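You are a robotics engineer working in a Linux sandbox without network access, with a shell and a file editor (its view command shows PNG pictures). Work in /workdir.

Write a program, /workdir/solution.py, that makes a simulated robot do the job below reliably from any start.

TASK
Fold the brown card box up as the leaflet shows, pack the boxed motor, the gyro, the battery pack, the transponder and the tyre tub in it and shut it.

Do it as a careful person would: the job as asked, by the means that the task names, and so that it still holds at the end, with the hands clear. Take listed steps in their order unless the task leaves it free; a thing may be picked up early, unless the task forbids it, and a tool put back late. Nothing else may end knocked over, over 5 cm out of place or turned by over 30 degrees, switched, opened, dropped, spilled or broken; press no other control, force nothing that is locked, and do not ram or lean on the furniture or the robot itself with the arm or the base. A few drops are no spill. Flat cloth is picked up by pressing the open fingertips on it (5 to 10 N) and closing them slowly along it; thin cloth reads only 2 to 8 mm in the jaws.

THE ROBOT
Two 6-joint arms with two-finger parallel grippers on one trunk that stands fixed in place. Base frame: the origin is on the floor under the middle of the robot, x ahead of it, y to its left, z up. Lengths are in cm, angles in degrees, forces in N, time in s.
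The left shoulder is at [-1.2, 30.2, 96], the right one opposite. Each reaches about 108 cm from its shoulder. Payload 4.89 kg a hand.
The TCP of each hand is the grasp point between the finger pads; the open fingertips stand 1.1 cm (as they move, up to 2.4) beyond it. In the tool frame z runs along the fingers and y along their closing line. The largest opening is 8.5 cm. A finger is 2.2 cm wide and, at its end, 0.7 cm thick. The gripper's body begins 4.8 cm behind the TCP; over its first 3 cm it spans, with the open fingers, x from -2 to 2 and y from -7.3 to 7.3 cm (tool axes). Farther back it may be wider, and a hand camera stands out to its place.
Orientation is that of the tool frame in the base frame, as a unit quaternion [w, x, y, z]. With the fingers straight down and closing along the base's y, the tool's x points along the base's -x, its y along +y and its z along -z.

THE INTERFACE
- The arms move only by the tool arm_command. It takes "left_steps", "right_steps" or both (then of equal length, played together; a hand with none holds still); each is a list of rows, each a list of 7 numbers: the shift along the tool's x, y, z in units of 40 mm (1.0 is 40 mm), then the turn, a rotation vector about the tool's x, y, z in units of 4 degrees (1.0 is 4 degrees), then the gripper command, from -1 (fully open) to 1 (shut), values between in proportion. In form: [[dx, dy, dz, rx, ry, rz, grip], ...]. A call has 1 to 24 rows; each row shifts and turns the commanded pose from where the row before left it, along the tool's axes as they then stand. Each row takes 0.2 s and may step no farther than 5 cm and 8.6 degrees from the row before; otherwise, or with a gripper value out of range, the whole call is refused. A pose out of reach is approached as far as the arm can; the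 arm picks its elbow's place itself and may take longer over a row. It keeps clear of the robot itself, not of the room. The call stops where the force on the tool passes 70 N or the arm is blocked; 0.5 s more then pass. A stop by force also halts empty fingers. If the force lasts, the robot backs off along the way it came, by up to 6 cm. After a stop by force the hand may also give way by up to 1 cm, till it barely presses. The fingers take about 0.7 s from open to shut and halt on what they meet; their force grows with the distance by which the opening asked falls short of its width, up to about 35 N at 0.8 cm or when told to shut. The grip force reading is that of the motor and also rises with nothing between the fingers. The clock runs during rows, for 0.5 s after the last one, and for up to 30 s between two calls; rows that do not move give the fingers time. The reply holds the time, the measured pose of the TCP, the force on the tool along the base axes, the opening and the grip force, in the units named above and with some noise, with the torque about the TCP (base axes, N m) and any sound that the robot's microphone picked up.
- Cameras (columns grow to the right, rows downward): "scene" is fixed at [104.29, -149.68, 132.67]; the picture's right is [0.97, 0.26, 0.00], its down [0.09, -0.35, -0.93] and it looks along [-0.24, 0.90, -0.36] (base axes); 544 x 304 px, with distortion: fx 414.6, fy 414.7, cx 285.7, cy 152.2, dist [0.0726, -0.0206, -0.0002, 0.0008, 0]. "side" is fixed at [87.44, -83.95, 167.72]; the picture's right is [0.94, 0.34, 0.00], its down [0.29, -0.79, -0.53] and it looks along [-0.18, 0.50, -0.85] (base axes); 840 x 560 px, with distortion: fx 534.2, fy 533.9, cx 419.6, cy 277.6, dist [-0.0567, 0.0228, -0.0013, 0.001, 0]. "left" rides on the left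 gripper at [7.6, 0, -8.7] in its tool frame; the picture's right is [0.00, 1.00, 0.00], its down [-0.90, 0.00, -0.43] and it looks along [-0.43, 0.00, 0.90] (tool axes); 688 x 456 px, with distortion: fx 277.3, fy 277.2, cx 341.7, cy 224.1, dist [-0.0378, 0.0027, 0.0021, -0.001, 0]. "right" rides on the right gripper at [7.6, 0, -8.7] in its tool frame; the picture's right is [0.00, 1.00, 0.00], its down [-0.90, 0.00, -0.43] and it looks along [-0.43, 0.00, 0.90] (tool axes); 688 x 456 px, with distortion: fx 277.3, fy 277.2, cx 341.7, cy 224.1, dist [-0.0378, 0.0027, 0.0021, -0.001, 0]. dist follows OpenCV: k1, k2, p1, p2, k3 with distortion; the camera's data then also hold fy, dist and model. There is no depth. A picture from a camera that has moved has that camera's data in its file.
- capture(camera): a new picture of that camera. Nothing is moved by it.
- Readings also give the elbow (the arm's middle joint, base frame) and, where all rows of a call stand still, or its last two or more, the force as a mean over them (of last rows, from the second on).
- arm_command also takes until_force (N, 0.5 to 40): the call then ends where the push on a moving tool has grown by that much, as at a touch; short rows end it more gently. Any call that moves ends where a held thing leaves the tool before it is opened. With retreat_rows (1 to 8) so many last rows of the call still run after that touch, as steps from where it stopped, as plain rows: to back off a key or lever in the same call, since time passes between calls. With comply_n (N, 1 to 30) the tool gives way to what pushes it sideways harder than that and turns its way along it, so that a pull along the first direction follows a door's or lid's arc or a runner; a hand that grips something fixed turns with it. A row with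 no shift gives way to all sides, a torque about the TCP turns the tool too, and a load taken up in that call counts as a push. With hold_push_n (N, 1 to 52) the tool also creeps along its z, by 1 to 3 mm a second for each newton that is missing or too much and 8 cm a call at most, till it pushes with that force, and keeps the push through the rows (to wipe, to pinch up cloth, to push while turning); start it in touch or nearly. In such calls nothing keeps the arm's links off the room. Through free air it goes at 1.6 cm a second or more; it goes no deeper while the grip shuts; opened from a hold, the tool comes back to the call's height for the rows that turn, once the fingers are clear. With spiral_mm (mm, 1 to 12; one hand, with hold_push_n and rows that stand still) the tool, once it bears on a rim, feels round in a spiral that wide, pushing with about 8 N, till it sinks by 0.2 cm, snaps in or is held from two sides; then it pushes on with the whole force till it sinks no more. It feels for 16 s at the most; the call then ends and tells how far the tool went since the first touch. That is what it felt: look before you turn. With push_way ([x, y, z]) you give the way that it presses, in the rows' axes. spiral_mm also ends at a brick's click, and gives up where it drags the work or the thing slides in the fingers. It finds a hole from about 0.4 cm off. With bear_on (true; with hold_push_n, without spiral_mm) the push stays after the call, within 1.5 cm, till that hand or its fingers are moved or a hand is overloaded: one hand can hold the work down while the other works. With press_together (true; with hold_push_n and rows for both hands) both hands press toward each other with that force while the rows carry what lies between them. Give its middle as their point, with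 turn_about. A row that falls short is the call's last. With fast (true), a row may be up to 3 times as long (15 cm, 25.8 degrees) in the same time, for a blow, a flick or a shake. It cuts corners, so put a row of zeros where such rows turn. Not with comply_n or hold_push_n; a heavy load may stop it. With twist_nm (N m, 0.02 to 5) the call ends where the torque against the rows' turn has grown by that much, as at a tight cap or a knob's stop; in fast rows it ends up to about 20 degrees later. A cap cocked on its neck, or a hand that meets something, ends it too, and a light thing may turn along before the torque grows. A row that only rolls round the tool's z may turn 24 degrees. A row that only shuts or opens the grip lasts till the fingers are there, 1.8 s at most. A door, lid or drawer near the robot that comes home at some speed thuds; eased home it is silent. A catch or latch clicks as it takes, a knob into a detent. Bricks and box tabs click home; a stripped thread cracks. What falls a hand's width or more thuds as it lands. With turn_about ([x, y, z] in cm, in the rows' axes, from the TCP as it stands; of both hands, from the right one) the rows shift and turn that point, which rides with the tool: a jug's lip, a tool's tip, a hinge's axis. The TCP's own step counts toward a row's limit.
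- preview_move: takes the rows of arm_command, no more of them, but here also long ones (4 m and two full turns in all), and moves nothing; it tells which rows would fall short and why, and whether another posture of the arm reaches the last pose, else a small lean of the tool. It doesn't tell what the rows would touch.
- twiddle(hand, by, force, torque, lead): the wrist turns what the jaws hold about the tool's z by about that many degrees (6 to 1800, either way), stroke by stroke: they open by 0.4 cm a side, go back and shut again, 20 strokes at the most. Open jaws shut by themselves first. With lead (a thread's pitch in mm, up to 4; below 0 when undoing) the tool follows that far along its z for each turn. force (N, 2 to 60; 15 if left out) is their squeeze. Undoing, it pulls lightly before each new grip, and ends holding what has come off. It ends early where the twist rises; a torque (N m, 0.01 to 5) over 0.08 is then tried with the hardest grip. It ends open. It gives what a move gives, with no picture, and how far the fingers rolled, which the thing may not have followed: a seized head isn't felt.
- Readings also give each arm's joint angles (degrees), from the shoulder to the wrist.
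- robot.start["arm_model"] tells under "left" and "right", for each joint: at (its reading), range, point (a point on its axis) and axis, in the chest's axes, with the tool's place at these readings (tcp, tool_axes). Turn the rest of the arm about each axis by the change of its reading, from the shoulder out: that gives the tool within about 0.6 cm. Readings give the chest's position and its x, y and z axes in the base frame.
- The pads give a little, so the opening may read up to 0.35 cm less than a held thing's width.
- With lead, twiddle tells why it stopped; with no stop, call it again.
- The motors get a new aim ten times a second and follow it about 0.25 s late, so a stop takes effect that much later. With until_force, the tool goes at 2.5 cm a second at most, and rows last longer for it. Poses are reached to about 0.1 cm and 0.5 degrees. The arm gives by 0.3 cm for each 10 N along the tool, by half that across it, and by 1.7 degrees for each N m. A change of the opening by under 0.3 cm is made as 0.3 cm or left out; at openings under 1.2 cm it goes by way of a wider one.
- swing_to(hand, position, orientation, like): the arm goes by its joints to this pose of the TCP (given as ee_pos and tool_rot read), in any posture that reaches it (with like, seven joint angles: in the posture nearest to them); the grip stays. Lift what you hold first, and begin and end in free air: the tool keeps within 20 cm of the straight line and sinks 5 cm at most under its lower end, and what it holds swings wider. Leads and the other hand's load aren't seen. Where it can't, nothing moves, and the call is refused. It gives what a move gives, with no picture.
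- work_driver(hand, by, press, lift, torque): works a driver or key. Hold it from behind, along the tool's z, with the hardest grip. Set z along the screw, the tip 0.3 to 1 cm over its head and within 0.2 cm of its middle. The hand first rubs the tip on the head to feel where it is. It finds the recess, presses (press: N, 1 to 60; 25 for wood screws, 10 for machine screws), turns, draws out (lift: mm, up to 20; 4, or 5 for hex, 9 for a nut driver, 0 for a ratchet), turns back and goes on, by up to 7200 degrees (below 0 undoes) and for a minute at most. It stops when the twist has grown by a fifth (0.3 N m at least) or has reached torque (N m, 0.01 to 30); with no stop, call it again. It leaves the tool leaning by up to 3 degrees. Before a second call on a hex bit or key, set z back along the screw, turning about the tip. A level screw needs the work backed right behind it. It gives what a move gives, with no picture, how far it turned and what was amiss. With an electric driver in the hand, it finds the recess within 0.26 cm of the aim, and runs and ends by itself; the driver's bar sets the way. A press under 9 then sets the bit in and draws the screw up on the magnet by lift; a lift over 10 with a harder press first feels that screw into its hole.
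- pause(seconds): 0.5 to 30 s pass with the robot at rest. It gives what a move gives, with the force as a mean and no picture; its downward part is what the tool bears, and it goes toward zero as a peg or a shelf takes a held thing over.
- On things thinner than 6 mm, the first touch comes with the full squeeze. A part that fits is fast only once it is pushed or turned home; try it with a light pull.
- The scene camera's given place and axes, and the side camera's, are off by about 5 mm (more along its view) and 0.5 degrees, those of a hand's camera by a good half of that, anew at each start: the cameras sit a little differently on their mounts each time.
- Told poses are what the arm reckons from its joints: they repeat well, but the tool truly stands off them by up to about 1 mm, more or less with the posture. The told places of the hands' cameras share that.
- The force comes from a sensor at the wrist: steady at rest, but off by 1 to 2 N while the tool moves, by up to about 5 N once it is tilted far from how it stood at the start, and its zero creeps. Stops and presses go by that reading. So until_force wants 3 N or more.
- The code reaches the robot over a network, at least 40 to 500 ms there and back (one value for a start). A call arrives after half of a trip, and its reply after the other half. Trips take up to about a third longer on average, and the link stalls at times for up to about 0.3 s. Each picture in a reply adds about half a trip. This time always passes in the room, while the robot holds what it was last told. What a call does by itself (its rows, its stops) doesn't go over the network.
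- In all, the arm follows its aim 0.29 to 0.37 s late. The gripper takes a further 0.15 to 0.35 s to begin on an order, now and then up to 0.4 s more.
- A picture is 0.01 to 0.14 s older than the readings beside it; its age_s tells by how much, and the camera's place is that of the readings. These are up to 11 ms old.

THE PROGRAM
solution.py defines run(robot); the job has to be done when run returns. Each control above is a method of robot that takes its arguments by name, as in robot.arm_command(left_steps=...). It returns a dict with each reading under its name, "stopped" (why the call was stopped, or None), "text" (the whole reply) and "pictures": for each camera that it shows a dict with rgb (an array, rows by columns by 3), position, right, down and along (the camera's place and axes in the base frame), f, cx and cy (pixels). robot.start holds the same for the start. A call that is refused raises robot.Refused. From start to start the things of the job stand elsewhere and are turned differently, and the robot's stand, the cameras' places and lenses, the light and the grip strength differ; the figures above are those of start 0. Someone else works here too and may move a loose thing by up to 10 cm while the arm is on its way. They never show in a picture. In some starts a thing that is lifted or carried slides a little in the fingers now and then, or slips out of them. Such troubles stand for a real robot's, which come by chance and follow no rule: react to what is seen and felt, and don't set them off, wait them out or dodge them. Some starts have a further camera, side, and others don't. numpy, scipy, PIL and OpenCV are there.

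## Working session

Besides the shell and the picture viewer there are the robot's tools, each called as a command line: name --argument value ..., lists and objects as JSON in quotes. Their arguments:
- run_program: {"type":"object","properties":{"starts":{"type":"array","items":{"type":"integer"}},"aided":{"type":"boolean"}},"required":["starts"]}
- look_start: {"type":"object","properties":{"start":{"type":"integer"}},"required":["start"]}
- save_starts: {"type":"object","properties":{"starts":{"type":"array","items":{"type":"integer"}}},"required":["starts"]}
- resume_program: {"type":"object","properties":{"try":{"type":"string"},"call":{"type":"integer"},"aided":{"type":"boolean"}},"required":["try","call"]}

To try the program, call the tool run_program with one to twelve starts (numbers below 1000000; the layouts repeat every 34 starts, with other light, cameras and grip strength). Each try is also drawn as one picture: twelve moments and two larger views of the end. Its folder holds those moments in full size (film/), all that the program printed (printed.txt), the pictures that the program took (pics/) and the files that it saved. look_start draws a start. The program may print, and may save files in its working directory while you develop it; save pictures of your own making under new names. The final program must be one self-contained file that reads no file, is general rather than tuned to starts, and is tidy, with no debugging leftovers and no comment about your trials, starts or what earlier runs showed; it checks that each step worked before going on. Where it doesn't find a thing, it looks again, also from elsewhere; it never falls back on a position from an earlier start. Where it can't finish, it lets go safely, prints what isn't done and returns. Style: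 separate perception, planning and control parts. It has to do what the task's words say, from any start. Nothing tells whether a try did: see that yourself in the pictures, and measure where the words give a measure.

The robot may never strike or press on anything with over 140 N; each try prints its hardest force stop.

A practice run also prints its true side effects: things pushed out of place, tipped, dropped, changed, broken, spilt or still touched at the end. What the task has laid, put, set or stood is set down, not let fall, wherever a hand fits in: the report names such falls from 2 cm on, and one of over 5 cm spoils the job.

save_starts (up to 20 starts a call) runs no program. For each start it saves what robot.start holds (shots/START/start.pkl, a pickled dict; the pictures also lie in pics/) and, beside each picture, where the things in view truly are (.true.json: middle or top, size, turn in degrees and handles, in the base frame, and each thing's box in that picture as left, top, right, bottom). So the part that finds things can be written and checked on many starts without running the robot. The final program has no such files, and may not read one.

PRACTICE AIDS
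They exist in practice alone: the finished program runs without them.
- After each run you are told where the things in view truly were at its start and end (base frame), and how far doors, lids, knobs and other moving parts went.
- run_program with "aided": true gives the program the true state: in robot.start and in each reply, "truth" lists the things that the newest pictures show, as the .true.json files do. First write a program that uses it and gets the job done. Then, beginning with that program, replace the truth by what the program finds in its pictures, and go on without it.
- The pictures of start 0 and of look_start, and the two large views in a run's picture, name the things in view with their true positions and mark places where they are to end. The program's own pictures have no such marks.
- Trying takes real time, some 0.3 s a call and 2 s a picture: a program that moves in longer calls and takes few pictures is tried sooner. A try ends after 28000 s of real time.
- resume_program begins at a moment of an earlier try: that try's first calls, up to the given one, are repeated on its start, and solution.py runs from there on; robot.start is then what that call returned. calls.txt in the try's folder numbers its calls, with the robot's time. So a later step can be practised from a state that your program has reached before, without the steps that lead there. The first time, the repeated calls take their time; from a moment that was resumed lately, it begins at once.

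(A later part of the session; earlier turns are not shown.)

```bash
cd /workdir; ls; ls src dev; wc -l src/* dev/*.py; cat dev/mk.sh
```

```text
dev
pics
runs
shots
solution.py
src
start0
tmp
dev:
dbg.py
e1.py
e2.py
e3.py
e4.py
e5.py
e6.py
e7.py
fake.py
feas.py
mk.sh
vis.py
xlib.py

src:
a_geometry.py
b_box.py
c_arm.py
e_strokes.py
f_planning.py
g_control.py
   95 src/a_geometry.py
   91 src/b_box.py
  197 src/c_arm.py
  149 src/e_strokes.py
  153 src/f_planning.py
  171 src/g_control.py
   95 dev/dbg.py
   13 dev/e1.py
   28 dev/e2.py
   14 dev/e3.py
    9 dev/e4.py
   12 dev/e5.py
    3 dev/e6.py
   26 dev/e7.py
   33 dev/fake.py
   33 dev/feas.py
   30 dev/vis.py
  140 dev/xlib.py
 1292 total
#!/bin/bash
cd /workdir; cat src/a_geometry.py src/b_box.py src/c_arm.py src/e_strokes.py src/f_planning.py src/g_control.py dev/dbg.py "$@" > solution.py
```

```bash
cd /workdir; cat src/a_geometry.py src/b_box.py src/c_arm.py
```

```text
"""Folds the card box as its leaflet shows, packs the five parts in it and shuts it.

Lengths are in cm, angles in degrees and forces in N; poses are 4 x 4 matrices.
"""
import itertools
import re
from dataclasses import dataclass, replace

import cv2
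import numpy as np
from scipy.optimize import least_squares
from scipy.spatial.transform import Rotation

X, Y, Z = np.eye(3)
HANDS = ("left", "right")


class Trouble(Exception):
    """A step that cannot be done or did not work."""


# ======================================================================================
# Geometry
# ======================================================================================

def sin(degrees):
    return np.sin(np.radians(degrees))


def cos(degrees):
    return np.cos(np.radians(degrees))


def bearing(vector):
    return float(np.degrees(np.arctan2(vector[1], vector[0])))


def heading(degrees):
    return np.array([cos(degrees), sin(degrees), 0.0])


def wrapped(degrees, period=360.0):
    return (degrees + period / 2) % period - period / 2


def unit(vector):
    vector = np.asarray(vector, float)
    return vector / np.linalg.norm(vector)


def turn(axis, degrees):
    return Rotation.from_rotvec(unit(axis) * np.radians(degrees)).as_matrix()


def pose(position, rotation=np.eye(3)):
    result = np.eye(4)
    result[:3, :3], result[:3, 3] = rotation, position
    return result


def swing(point, axis, degrees):
    """The motion that turns space about the line through point."""
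    rotation = turn(axis, degrees)
    return pose(point - rotation @ point, rotation)


def frame(z, y):
    """The rotation with this z axis whose y axis lies nearest to y."""
    z = unit(z)
    y = unit(y - z * np.dot(y, z))
    return np.column_stack([np.cross(y, z), y, z])


def carry(motion, points):
    return np.asarray(points, float) @ motion[:3, :3].T + motion[:3, 3]


def shifted(place, by):
    return pose(place[:3, 3] + by, place[:3, :3])


def turn_between(start, end):
    """The rotation vector, in degrees and in the axes of start, that leads to end."""
    return np.degrees(Rotation.from_matrix(start[:3, :3].T @ end[:3, :3]).as_rotvec())


def gap(start, end):
    return np.linalg.norm(end[:3, 3] - start[:3, 3]), np.linalg.norm(turn_between(start, end))


def blend(start, end, share):
    rotation = Rotation.from_rotvec(np.radians(turn_between(start, end)) * share).as_matrix()
    return pose(start[:3, 3] + share * (end[:3, 3] - start[:3, 3]), start[:3, :3] @ rotation)


# ======================================================================================
# Model of the box
# ======================================================================================
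# The box's frame lies on the table under the middle of its floor: y points to the lid and
# x to the right side. Panels are given as they lie in the flat blank.

CARD = 0.3
CREASE_HEIGHT = CARD / 2
SIDE_X, SIDE_EDGE = 9.65, 14.8
EAR_Y, EAR_END = 7.07, 13.0
WALL_Y, WALL_HEIGHT = 7.4, 5.12
TOP_Y, INNER_Y, INNER_END = 12.5, 13.2, 18.2
LID_Y, FLAP_Y, FLAP_END = 12.52, 26.3, 30.6
WING_X, WING_EDGE = 9.2, 13.6


@dataclass
class Panel:
    """The panel hangs on its parent by a crease through hinge and lies beyond it toward outward."""
    parent: str
    hinge: np.ndarray
    outward: np.ndarray
    outline: list

    @property
    def axis(self):
        return np.cross(self.outward, Z)


def box_panels():
    def panel(parent, x, y, outward, outline):
        return Panel(parent, np.array([x, y, CREASE_HEIGHT]), outward, outline)

    def strip(half_width, start, end, end_half_width=None):
        last = end_half_width or half_width
        return [(-half_width, start), (half_width, start), (last, end), (-last, end)]

    panels = {
        "floor": panel(None, 0, 0, X, strip(SIDE_X, -WALL_Y, WALL_Y)),
        "front": panel("floor", 0, -WALL_Y, -Y, strip(SIDE_X, -WALL_Y, -TOP_Y)),
        "top": panel("front", 0, -TOP_Y, -Y, strip(9.4, -TOP_Y, -INNER_Y)),
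        "inner": panel("top", 0, -INNER_Y, -Y, strip(9.4, -INNER_Y, -INNER_END)),
        "back": panel("floor", 0, WALL_Y, Y, strip(SIDE_X, WALL_Y, LID_Y)),
        "lid": panel("back", 0, LID_Y, Y, strip(WING_X, LID_Y, FLAP_Y)),
        "flap": panel("lid", 0, FLAP_Y, Y, strip(8.8, FLAP_Y, FLAP_END, 7.7)),
    }
    for side, sign in SIDES.items():
        panels[side] = panel("floor", sign * SIDE_X, 0, sign * X, [
            (sign * x, y) for x, y in ((SIDE_X, -EAR_Y), (SIDE_EDGE, -EAR_Y), (SIDE_EDGE, EAR_Y), (SIDE_X, EAR_Y))])
        for end, way in ENDS.items():
            panels[f"{side} {end} ear"] = panel(side, sign * SIDE_X, way * EAR_Y, way * Y, [
                (sign * x, way * y) for x, y in ((10.1, EAR_Y), (14.7, EAR_Y), (14.7, 11.2), (13.2, EAR_END),
                                                 (10.1, EAR_END))])
        panels[f"{side} wing"] = panel("lid", sign * WING_X, 20, sign * X, [
            (sign * x, y) for x, y in ((WING_X, 13.0), (11.6, 14.2), (WING_EDGE, 17.5), (WING_EDGE, 24.0),
                                       (WING_X, 25.7))])
    return panels


SIDES = {"left": -1, "right": 1}
ENDS = {"front": -1, "back": 1}
PANELS = box_panels()


def sprung_back(folded):
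    """The angle at which a crease rests after it was folded so far."""
    return max(0.0, 0.58 * (folded - 8))


@dataclass
class Box:
    """Where the box stands and how far each crease is folded."""
    place: np.ndarray
    folds: dict

    def folded(self, folds):
        return Box(self.place, {**self.folds, **folds})

    def motions(self):
        """For each panel, what takes it from the flat blank's axes to the base frame."""
        motions = {None: self.place}
        for name, panel in PANELS.items():
            motions[name] = motions[panel.parent] @ swing(panel.hinge, panel.axis, self.folds.get(name, 0.0))
        return motions

    def blocks(self, without=()):
        motions = self.motions()
        return [block(motions[name], (*np.min(panel.outline, 0), 0), (*np.max(panel.outline, 0), CARD))
                for name, panel in PANELS.items() if name not in without]


# ======================================================================================
# Model of the arms and the room
# ======================================================================================

OPEN = 8.5
PAD_HALF_WIDTH, FINGER_THICKNESS = 1.1, 0.7
UPPER_ARM, FOREARM, SHOULDER_SHIFT, WRIST_SHIFT, WRIST_LINK, TOOL_LENGTH = 42.5, 39.2, 13.8, 13.35, 10.0, 24.21
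MIRROR = {"left": -1.0, "right": 1.0}
SHOULDER = {"left": np.array([6.0, 42.0, 96.0]), "right": np.array([6.0, -42.0, 96.0])}
JOINT_LOW = np.array([-120.0, -70.0, 16.0, -55.0, 14.0, -171.0])
JOINT_HIGH = np.array([120.0, 100.0, 143.0, 262.0, 164.0, 171.0])
FINGER_BALLS = 4


def other(hand):
    return HANDS[1 - HANDS.index(hand)]


def tip_length(width):
    """How far the fingertips stand beyond the TCP at this opening."""
    return np.sqrt(5.715 ** 2 - (np.asarray(width) / 2 - 0.54) ** 2) - 3.25


@dataclass
class Waypoint:
    """A pose of the TCP with the opening of the fingers."""
    place: np.ndarray
    width: float

    def moved(self, motion):
        return Waypoint(motion @ self.place, self.width)

    def shifted(self, by):
        return Waypoint(shifted(self.place, by), self.width)

    def rolled(self):
        """The same grip with the two fingers changed over."""
        return Waypoint(self.place @ pose(np.zeros(3), turn(Z, 180)), self.width)


def fingertip_at(point, along, closing, width, finger=0):
    """Puts the end of one pad (finger 1 or -1), or the middle between them (0), at a point."""
    rotation = frame(along, closing)
    return Waypoint(pose(point - rotation @ [0, finger * width / 2, tip_length(width)], rotation), width)


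def refined(path, step, angle):
    """The path with waypoints added so that none lies farther than step or angle from the last."""
    result = [path[0]]
    for start, end in zip(path, path[1:]):
        length, turned = gap(start.place, end.place)
        count = max(1, int(np.ceil(max(length / step, turned / angle) - 1e-6)))
        for share in np.arange(1, count + 1) / count:
            result.append(Waypoint(blend(start.place, end.place, share),
                                   start.width + share * (end.width - start.width)))
    return result


def arm_plane(hand, swivel):
    """The way that the arm points, and the way from it to the robot's middle."""
    angle = MIRROR[hand] * swivel
    zero = np.zeros_like(angle)
    return (np.stack([cos(angle), sin(angle), zero], -1),
            MIRROR[hand] * np.stack([-sin(angle), cos(angle), zero], -1))


def arm_chain(hand, joints):
    """Points and directions along the arm, and the TCP's poses, for rows of six joint angles."""
    out, inward = arm_plane(hand, joints[:, 0])

    def pointing(angle):
        return out * sin(angle)[:, None] + Z * cos(angle)[:, None]

    pitch = joints[:, 1] + joints[:, 2] - joints[:, 3] + 90
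    link = pointing(pitch)
    elbow = SHOULDER[hand] + UPPER_ARM * pointing(joints[:, 1])
    wrist = elbow + FOREARM * pointing(joints[:, 1] + joints[:, 2])
    along = pointing(pitch + 90) * sin(joints[:, 4:5]) + inward * cos(joints[:, 4:5])
    roll = MIRROR[hand] * joints[:, 5:6]
    x_axis = -link * cos(roll) - np.cross(along, link) * sin(roll)
    places = np.tile(np.eye(4), (len(joints), 1, 1))
    places[:, :3, :3] = np.stack([x_axis, np.cross(along, x_axis), along], -1)
    places[:, :3, 3] = wrist + WRIST_SHIFT * inward + WRIST_LINK * link + TOOL_LENGTH * along
    return elbow, wrist, inward, link, places


def joints_for(hand, places, slack=0.0):
    """Joint angles for poses of the TCP; rows of NaN where the arm cannot work in comfort."""
    places = np.asarray(places)
    along = places[:, :3, 2]
    centre = places[:, :3, 3] - TOOL_LENGTH * along - SHOULDER[hand]
    with np.errstate(invalid="ignore"):
        aside = np.arcsin(WRIST_SHIFT / np.hypot(centre[:, 0], centre[:, 1]))
        swivel = np.degrees(MIRROR[hand] * np.arctan2(centre[:, 1], centre[:, 0]) - aside)
        out, inward = arm_plane(hand, swivel)
        pitch = np.degrees(np.arctan2((along * out).sum(1), along[:, 2])) - 90
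        link = out * sin(pitch)[:, None] + Z * cos(pitch)[:, None]
        wrist = centre - WRIST_LINK * link
        ahead, above = (wrist * out).sum(1), wrist[:, 2]
        elbow = np.degrees(np.arccos((ahead ** 2 + above ** 2 - UPPER_ARM ** 2 - FOREARM ** 2)
                                     / (2 * UPPER_ARM * FOREARM)))
        lift = np.degrees(np.arctan2(ahead, above)
                          - np.arctan2(FOREARM * sin(elbow), UPPER_ARM + FOREARM * cos(elbow)))
        x_axis = places[:, :3, 0]
        roll = np.arctan2(-(x_axis * np.cross(along, link)).sum(1), -(x_axis * link).sum(1))
        joints = np.stack([swivel, lift, elbow, (lift + elbow - pitch + 166.5) % 360 - 76.5,
                           np.degrees(np.arccos((along * inward).sum(1))),
                           MIRROR[hand] * np.degrees(roll)], -1)
        fine = ((joints > JOINT_LOW - slack) & (joints < JOINT_HIGH + slack)).all(1) & (ahead > 20 - slack / 4)
    joints[~fine] = np.nan
    return joints


def gripper_balls(widths):
    """Balls in the tool frame that cover the gripper and its camera; the fingers come first."""
    half, tip = widths / 2, tip_length(widths)
    knuckle, crank = (half + 2.3, tip - 4.9), (5.6 + 0.24 * half, -6.4 - 0.56 * half)
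    paired = [(half + 0.5, tip - 1.0, 1.15), (half + 0.9, tip - 3.0, 1.4), (*knuckle, 1.8), (*crank, 1.3),
              ((knuckle[0] + crank[0]) / 2, (knuckle[1] + crank[1]) / 2, 1.5), (2.0, -7.2, 2.4)]
    balls = [(0, side * y, z, radius) for y, z, radius in paired for side in (1, -1)]
    balls += [(0, 0, z, 4.1) for z in (-11.5, -15.0, -19.5, -24.2, -27.0)]
    balls += [(-4.4, 0, -10.3, 2.6), (5.2, 0, -11.3, 1.4), (8.3, 0, -10.0, 2.3)]
    centres = np.stack([np.stack(np.broadcast_arrays(widths, *ball[:3])[1:], -1) for ball in balls], 1)
    return centres, np.array([ball[3] for ball in balls])


def arm_balls(hand, joints, widths):
    """Centres (postures x balls x 3) and radii of balls that cover the whole arm."""
    elbow, wrist, inward, link, places = arm_chain(hand, joints)
    local, radii = gripper_balls(np.broadcast_to(np.asarray(widths, float), len(joints)))
    gripper = np.einsum("nij,nkj->nki", places[:, :3, :3], local) + places[:, None, :3, 3]
    shoulder = np.broadcast_to(SHOULDER[hand], elbow.shape)
    links = [(wrist + WRIST_SHIFT * inward + at * link, 4.2) for at in (-2.5, 2.0, 6.0)]
    links += [(wrist + at * inward, 4.3) for at in (-2.5, 3.0, 8.0)]
    links += [(wrist + share * (elbow - wrist), 4.6) for share in np.arange(0.14, 0.9, 0.14)]
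    links += [(elbow + at * inward, 6.4) for at in (0.0, 7.0, 14.0)]
    links += [(elbow + share * (shoulder - elbow) + SHOULDER_SHIFT * inward, 6.2) for share in (0.2, 0.4, 0.6, 0.8, 1.0)]
    links += [(shoulder, 8.0), (shoulder - 10 * Z, 8.0)]
    return (np.concatenate([gripper, np.stack([centre for centre, _ in links], 1)], 1),
            np.concatenate([radii, [radius for _, radius in links]]))


def block(place, low, high):
    """A cuboid given by two corners in the axes of place: its middle's pose and its half sizes."""
    low, high = np.asarray(low, float), np.asarray(high, float)
    return place @ pose((low + high) / 2), np.abs(high - low) / 2


def block_clearance(balls, blocks):
    """For each posture, the least distance between its balls and the blocks."""
    centres, radii = balls
    least = np.full(len(centres), np.inf)
    for place, half in blocks:
        outside = np.maximum(np.abs((centres - place[:3, 3]) @ place[:3, :3]) - half, 0)
        least = np.minimum(least, (np.sqrt((outside ** 2).sum(-1)) - radii).min(1))
    return least


def ball_clearance(balls, others):
    """For each posture, the least distance between its balls and all postures of the others."""
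    centres, radii = balls
    far, far_radii = others[0].reshape(-1, 3), np.tile(others[1], len(others[0]))
    least = []
    for part in np.array_split(centres, 1 + centres.size * len(far) // 6_000_000):
        squares = (part ** 2).sum(-1)[..., None] + (far ** 2).sum(-1) - 2 * part @ far.T
        least.append(((np.sqrt(np.maximum(squares, 0)) - far_radii).min(2) - radii).min(1))
    return np.concatenate(least)


@dataclass
class Room:
    """The table's frame has x along the table, y toward the wall and its origin on the front edge."""
    table: np.ndarray
    leaflet: np.ndarray

    DEPTH, WALL, NEAR_END, FAR_END = 49.5, 50.5, 20.0, 120.0
    LEAFLET_SIZE, LEAFLET_LEAN = (42.0, 32.0), 25.0

    @property
    def top(self):
        return self.table[2, 3]

    def fixtures(self):
        width, height = self.LEAFLET_SIZE
        sheet = self.leaflet @ pose(np.zeros(3), turn(X, -self.LEAFLET_LEAN))
        return [block(self.table, (-150, self.WALL, -100), (250, self.WALL + 50, 200)),
                block(sheet, (-width / 2, 0, 0), (width / 2, 15, height))]

    def clearance(self, balls):
        """The least distance of each posture from the wall, the leaflet, the table and the chest."""
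        centres, radii = balls
        above_table = 3 * ((centres[:, FINGER_BALLS:, 2] - radii[FINGER_BALLS:]).min(1) - self.top)
        chest = [block(np.eye(4), (-11, -57, 60), (20, 57, 79.8))]
        return np.minimum.reduce([above_table, block_clearance(balls, self.fixtures()),
                                  block_clearance((centres[:, :-2], radii[:-2]), chest)])
```

```bash
cd /workdir; cat src/e_strokes.py src/f_planning.py
```

```text
# ======================================================================================
# Planning: the strokes that fold the card, in the box's frame
# ======================================================================================

RAMP = 6.0
FREE_HEIGHT = 10.0


class Crease:
    """The upright plane across a crease, with coordinates (out from the crease, up from the table)."""

    def __init__(self, hinge, outward, length, station=0.0):
        self.outward, self.length = outward, length
        self.origin = hinge * (1, 1, 0) + station * np.abs(np.cross(outward, Z))

    def face(self, angle, radius):
        """The point of the panel's outer face at this radius."""
        return np.array([radius * cos(angle) + CREASE_HEIGHT * sin(angle),
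                         CREASE_HEIGHT * (1 - cos(angle)) + radius * sin(angle)])

    def pad(self, point, lean=RAMP, width=OPEN, finger=1):
        """The end of the outer (1) or inner (-1) finger's pad at a point, with the hand leaning outward."""
        return fingertip_at(self.origin + point[0] * self.outward + point[1] * Z,
                            -Z * cos(lean) - self.outward * sin(lean), self.outward, width, finger)

    def shut_fingers(self, point, lean):
        """The middle of the shut fingers' end at a point, with their flat side toward the crease."""
        return fingertip_at(self.origin + point[0] * self.outward + point[1] * Z,
                            -Z * cos(lean) - self.outward * sin(lean), np.cross(self.outward, Z), 0.0)

    def lift(self, press=0.45, to=52.0):
        """The pad, pressed on the edge that lies on the table, takes it up by friction."""
        path = [self.pad(self.face(angle, self.length - press)) for angle in np.linspace(0, to, 9)]
        return path + [self.pad(self.face(angle, self.length + 0.9)) for angle in (to - 10, to / 2)]

    def behind(self, angle, lean=RAMP, width=OPEN, ahead=0.2, overlap=1.4):
        """The pad lies behind the raised panel: at first on its edge, then with its end on the face."""
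        if angle >= 90 - lean:
            return self.pad(self.face(angle, self.length - overlap), lean, width)
        point = self.face(angle, self.length) - overlap * np.array([sin(lean), cos(lean)]) - (ahead, 0)
        return self.pad((point[0], max(point[1], 0.25 + 0.8 * sin(lean))), lean, width)

    def push_over(self, to):
        """The pad pushes the raised panel over and lets it spring back."""
        def behind(angle):
            return self.behind(angle, width=np.interp(angle, (90, 120), (OPEN, 4.0)))

        over = [behind(angle) for angle in np.linspace(10, to, int(to / 8))]
        back = [behind(angle) for angle in np.linspace(to, 60, 6)[1:]]
        return [self.behind(10, ahead=-0.8), *over, *back, self.pad(self.face(55, self.length + 1.0))]


def ear_stroke(side, end, to=163.0):
    """One finger backs the side while the other sweeps the ear round and pinches it to the side."""
    sign, way = SIDES[side], ENDS[end]
    reach, height = 3.8, 3.2
    apex = np.array([sign * (SIDE_X + 0.25), way * EAR_Y, height])

    def jaws(angle, off=0.0, wider=0.0):
        half = (180 - angle) / 2
        inside = -sign * X * sin(half) - way * Y * cos(half)
        depth = reach * cos(half) - PAD_HALF_WIDTH - CREASE_HEIGHT * sin(half) - off
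        return fingertip_at(apex + depth * inside, -Z, np.cross(Z, inside),
                            min(OPEN, 2 * reach * sin(half) + CARD * cos(half) + wider))

    start = jaws(0, off=2.6)
    sweep = [jaws(angle) for angle in np.linspace(0, to, 17)]
    back = [jaws(angle) for angle in (135, 110)] + [jaws(90, off=0.6, wider=2.5)]
    return [start.shifted((FREE_HEIGHT - height) * Z), start, *sweep, *back, back[-1].shifted((FREE_HEIGHT - height) * Z)]


FRONT_CREASE = Crease(PANELS["front"].hinge, -Y, TOP_Y - WALL_Y + CREASE_HEIGHT)
ROLL_CREASE = Crease(PANELS["top"].hinge, -Y, INNER_END - TOP_Y)


def roll_over_stroke():
    """One finger stands the front wall up, the other turns the inner wall down over the ears; both pinch it home."""
    wall = TOP_Y - WALL_Y

    def jaws(roll):
        outer = FRONT_CREASE.face(90, wall - np.interp(roll, (90, 165), (1.2, 3.2)))
        crease = (CREASE_HEIGHT + wall) * Y[:2] + (INNER_Y - TOP_Y) * heading(90 + min(roll, 90))[:2]
        span = crease + FRONT_CREASE.face(90 + roll, np.interp(roll, (120, 180), (3.7, 3.2))) - (0, CREASE_HEIGHT) - outer
        return FRONT_CREASE.pad(outer, bearing((-span[0], span[1])), np.linalg.norm(span))

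    start = FRONT_CREASE.behind(10, 30, ahead=-2.0)
    stand_up = [FRONT_CREASE.behind(angle, np.interp(angle, (40, 88), (30, 48)), overlap=1.2)
                for angle in np.linspace(10, 88, 10)]
    return [start.shifted(7 * Z - 2 * Y), start, *stand_up, *(jaws(roll) for roll in (55, *range(70, 181, 10)))]


BACK_CREASE = Crease(PANELS["back"].hinge, Y, FLAP_Y - WALL_Y + CREASE_HEIGHT)


def lid_point(back, lid, radius):
    """The point of the lid's outer face at this radius from its crease, in the plane of the back crease."""
    return (LID_Y - WALL_Y) * heading(back)[:2] + BACK_CREASE.face(back + lid, radius)


def on_lid(back, lid, radius, off=0.0, lean=50.0):
    """The open hand leans back, with the end of its upper finger on the lid."""
    angle = back + lid
    off += FINGER_THICKNESS * max(0.0, sin(angle + lean))
    return BACK_CREASE.pad(lid_point(back, lid, radius) + off * heading(angle - 90)[:2], lean, finger=-1)


def astride_lid(lid):
    """One finger backs the upright back wall while the other bears on the lid."""
    behind = BACK_CREASE.face(90, WALL_HEIGHT - 1.1)
    radii = np.linspace(6, 9, 31)
    spans = np.array([lid_point(90, lid, radius) - behind for radius in radii])
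    span = [np.interp(OPEN, np.linalg.norm(spans, axis=1), part) for part in spans.T]
    return BACK_CREASE.pad(behind, bearing((-span[0], span[1])))


def lower_lid_stroke(to=55.0):
    start = on_lid(26, 4, 12.8, off=2.0)
    rise = [on_lid(back, 4, 12.6) for back in np.linspace(26, 86, 7)]
    over = [on_lid(90, lid, radius) for lid, radius in ((10, 11.0), (20, 9.2), (30, 7.7), (38, 7.6))]
    return [start.shifted(4 * Y + 6 * Z), start.shifted(2 * Y), start, *rise, *over, astride_lid(46), astride_lid(to)]


def flap_point(back, lid, flap, radius):
    """The point of the flap's outer face at this radius from its crease, in the plane of the back crease."""
    return ((LID_Y - WALL_Y) * heading(back) + (FLAP_Y - LID_Y) * heading(back + lid))[:2] + BACK_CREASE.face(
        back + lid + flap, radius)


def lid_lift_stroke(flap, to=42.0):
    """The fingers take the lid by its flap and lift it, a little taut, so that the back crease gives."""
    def holding(angle, width=0.0):
        slope = angle + flap - 0.2 * angle
        tip = (FLAP_Y - WALL_Y + min(0.12, angle / 30)) * heading(angle) + 1.8 * heading(slope)
        return fingertip_at(BACK_CREASE.origin + tip[0] * Y + (tip[1] + CREASE_HEIGHT) * Z,
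                            -Y * cos(slope) - Z * sin(slope), Y, width)

    def drawn_back(point, by):
        return point.shifted(-by * point.place[:3, 2])

    rest = sprung_back(to)
    return [drawn_back(holding(0, 4.0), 5.0).shifted(4 * Z), drawn_back(holding(0, 4.0), 4.0), holding(0, 4.0),
            holding(0), holding(0), *(holding(angle) for angle in np.linspace(0, to, 8)), holding((to + rest) / 2),
            holding(rest), holding(rest, 4.0), holding(rest, 4.0), drawn_back(holding(rest, 4.0), 6.0)]


def on_flap(lid, flap, radius, lean=15.0, off=0.0):
    """The shut fingers, leaning forward, with their inner edge on the flap's outer face."""
    edge = flap_point(90, lid, flap, radius) + off * heading(lid + flap)[:2]
    return FRONT_CREASE.shut_fingers(np.array([-2 * WALL_Y - edge[0], edge[1]]) + PAD_HALF_WIDTH * heading(-lean)[:2], lean)
# ======================================================================================
# Planning: which hand does what, and how it gets there
# ======================================================================================

ENOUGH_ROOM = 2.5
LEAST_ROOM = 0.6
HOLD_APPROACH = 9.0


@dataclass
class Sweep:
    """A path of one arm with the space that it takes."""
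    hand: str
    path: list
    balls: tuple
    room: float


def sweep_of(room, hand, path, step=2.5, angle=12.0):
    """The sweep of a path, or None if the arm cannot follow it."""
    fine = refined(path, step, angle)
    joints = joints_for(hand, [point.place for point in fine])
    if np.isnan(joints).any() or (len(fine) > 1 and np.abs(np.diff(joints, axis=0)).max() > 60):
        return None
    balls = arm_balls(hand, joints, [point.width for point in fine])
    return Sweep(hand, path, balls, room.clearance(balls).min())


def thinned(balls, spacing=2.0):
    """The postures that differ from the last kept one by more than spacing."""
    centres, radii = balls
    kept = [centres[0]]
    for posture in centres[1:]:
        if all(np.abs(posture - earlier).max() > spacing for earlier in kept):
            kept.append(posture)
    return np.array(kept), radii + spacing / 4


def hold_candidates(box, spots):
    """Shut fingers standing on spots of the card, leaning every way, and what each lean costs."""
    points, costs = [], []
    leans = [(0, way) for way in (0, 45)] + list(itertools.product((18, 32, 45), range(0, 360, 30)))
    for (x, y), (lean, way), roll in itertools.product(spots, leans, (0, 90, 180, 270)):
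        along = -Z * cos(lean) - heading(way) * sin(lean)
        closing = turn(along, roll) @ heading(way + 90)
        corner = (0.7 if roll % 180 else PAD_HALF_WIDTH) * sin(lean)
        points.append(fingertip_at(np.array([x, y, CARD + corner]), along, closing, 0.0).moved(box.place))
        costs.append(lean / 90 + (0.3 * lean / 45 if roll % 180 else 0) + 0.04 * np.hypot(*np.subtract((x, y), np.mean(spots, 0))))
    return points, np.array(costs)


def hold_room(room, hand, points, blocks, work):
    """The clearance of each holding pose, on the card and above it, from all that is about."""
    least = np.full(len(points), -np.inf)
    places = np.array([point.place for point in points])
    raised = places.copy()
    raised[:, 2, 3] += HOLD_APPROACH
    low, high = joints_for(hand, places), joints_for(hand, raised)
    fine = np.flatnonzero(np.abs(low - high).max(1) < 40)
    if len(fine):
        balls = arm_balls(hand, low[fine], 0.0)
        least[fine] = np.minimum.reduce([room.clearance(balls), room.clearance(arm_balls(hand, high[fine], 0.0)),
                                         block_clearance(balls, blocks) + 1.0])
        fine = fine[least[fine] > LEAST_ROOM]
    if len(fine):
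        least[fine] = np.minimum(least[fine], ball_clearance(arm_balls(hand, low[fine], 0.0), thinned(work.balls)))
    return least


def plan_held_work(room, box, paths, spots, blocks, hold):
    """Picks one of the paths, the hand for it, and the place where the other hand holds the card down.

    hold is the (hand, waypoint) that holds already, or None; it is kept where it leaves room.
    """
    works = [sweep_of(room, hand, path) for path in paths for hand in HANDS]
    works = sorted((work for work in works if work and work.room > LEAST_ROOM), key=lambda work: -work.room)
    for work in works:
        if hold and hold[0] != work.hand and min(
                work.room, hold_room(room, hold[0], [hold[1]], blocks, work)[0]) > ENOUGH_ROOM - 1:
            return work, hold[1]
    points, costs = spots if isinstance(spots, tuple) else hold_candidates(box, spots)
    best = (-np.inf, None, None)
    for work in works:
        least = hold_room(room, other(work.hand), points, blocks, work)
        scores = np.where(least > LEAST_ROOM, 2 * np.minimum(least, min(work.room, ENOUGH_ROOM)) - costs, -np.inf)
        if scores.max() > best[0]:
            best = (scores.max(), work, points[scores.argmax()])
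    if best[1] is None:
        raise Trouble("the two hands have no room for this fold")
    return best[1:]


def plan_travel(room, hand, start, goal, blocks, other_balls):
    """A path through free air from one waypoint to another, or None."""
    ends = joints_for(hand, [start.place, goal.place], slack=8.0)
    if np.isnan(ends).any():
        return None
    widths = (start.width, goal.width)

    def free_room(joints):
        least = np.inf
        for width in set(widths):
            balls = arm_balls(hand, joints, width)
            least = np.minimum.reduce([np.broadcast_to(least, len(joints)), room.clearance(balls),
                                       block_clearance(balls, blocks), ball_clearance(balls, other_balls)])
        return least

    def leg(first, last):
        return np.linspace(first, last, 2 + int((np.abs(last - first) * (1, 1, 1, 0.5, 0.5, 0.3)).max() / 1.5))

    at_ends = free_room(ends) - 0.15

    def is_free(joints):
        away = np.abs(joints[:, None] - ends).max(2)
        return (free_room(joints) >= np.minimum(ENOUGH_ROOM, (at_ends + 0.04 * away).min(1))).all()

    def routes():
        yield []
        for rise in (6, 12, 20, 30):
            tops = joints_for(hand, [shifted(point.place, rise * Z) for point in (start, goal)])
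            yield from ([tops[0]], [tops[1]], list(tops))
        random = np.random.default_rng(0)
        for spread in np.repeat((12, 25, 40), 60):
            detours = ends + (0, -spread / 2, 0, 0, 0, 0) + random.normal(size=(2, 6)) * spread * (1, 0.7, 0.7, 1, 0.7, 1)
            detours = np.clip(detours, JOINT_LOW + 3, JOINT_HIGH - 8)
            yield from ([detours.mean(0)], list(detours))

    for between in routes():
        stops = [ends[0], *between, ends[1]]
        if np.isnan(stops).any() or (between and free_room(np.array(between)).min() < ENOUGH_ROOM):
            continue
        joints = np.concatenate([leg(first, last) for first, last in zip(stops, stops[1:])])
        places = arm_chain(hand, joints)[-1]
        if not np.isnan(joints_for(hand, places, slack=8.0)).any() and is_free(joints):
            path = [start]
            for place in places[:-1]:
                length, turned = gap(path[-1].place, place)
                if length > 2.4 or turned > 4.5:
                    path.append(Waypoint(place, goal.width))
            return path[1:] + [goal]
    return None


def rest_places(room, hand, work):
    """Poses for a hand that is not needed, clear of the other's work, the best first."""
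    joints = np.array([(swivel, lift, elbow, lift + elbow, 90, 0) for swivel in range(-70, 50, 10)
                       for lift, elbow in ((-25, 120), (-15, 105), (0, 90), (-25, 105), (-35, 125))], float)
    balls = arm_balls(hand, joints, OPEN)
    least = np.minimum(np.minimum(room.clearance(balls) * 3, 30), ball_clearance(balls, thinned(work, 4.0)))
    places = arm_chain(hand, joints)[-1]
    return [Waypoint(places[index], OPEN) for index in np.argsort(-least)[:6] if least[index] > ENOUGH_ROOM]
```

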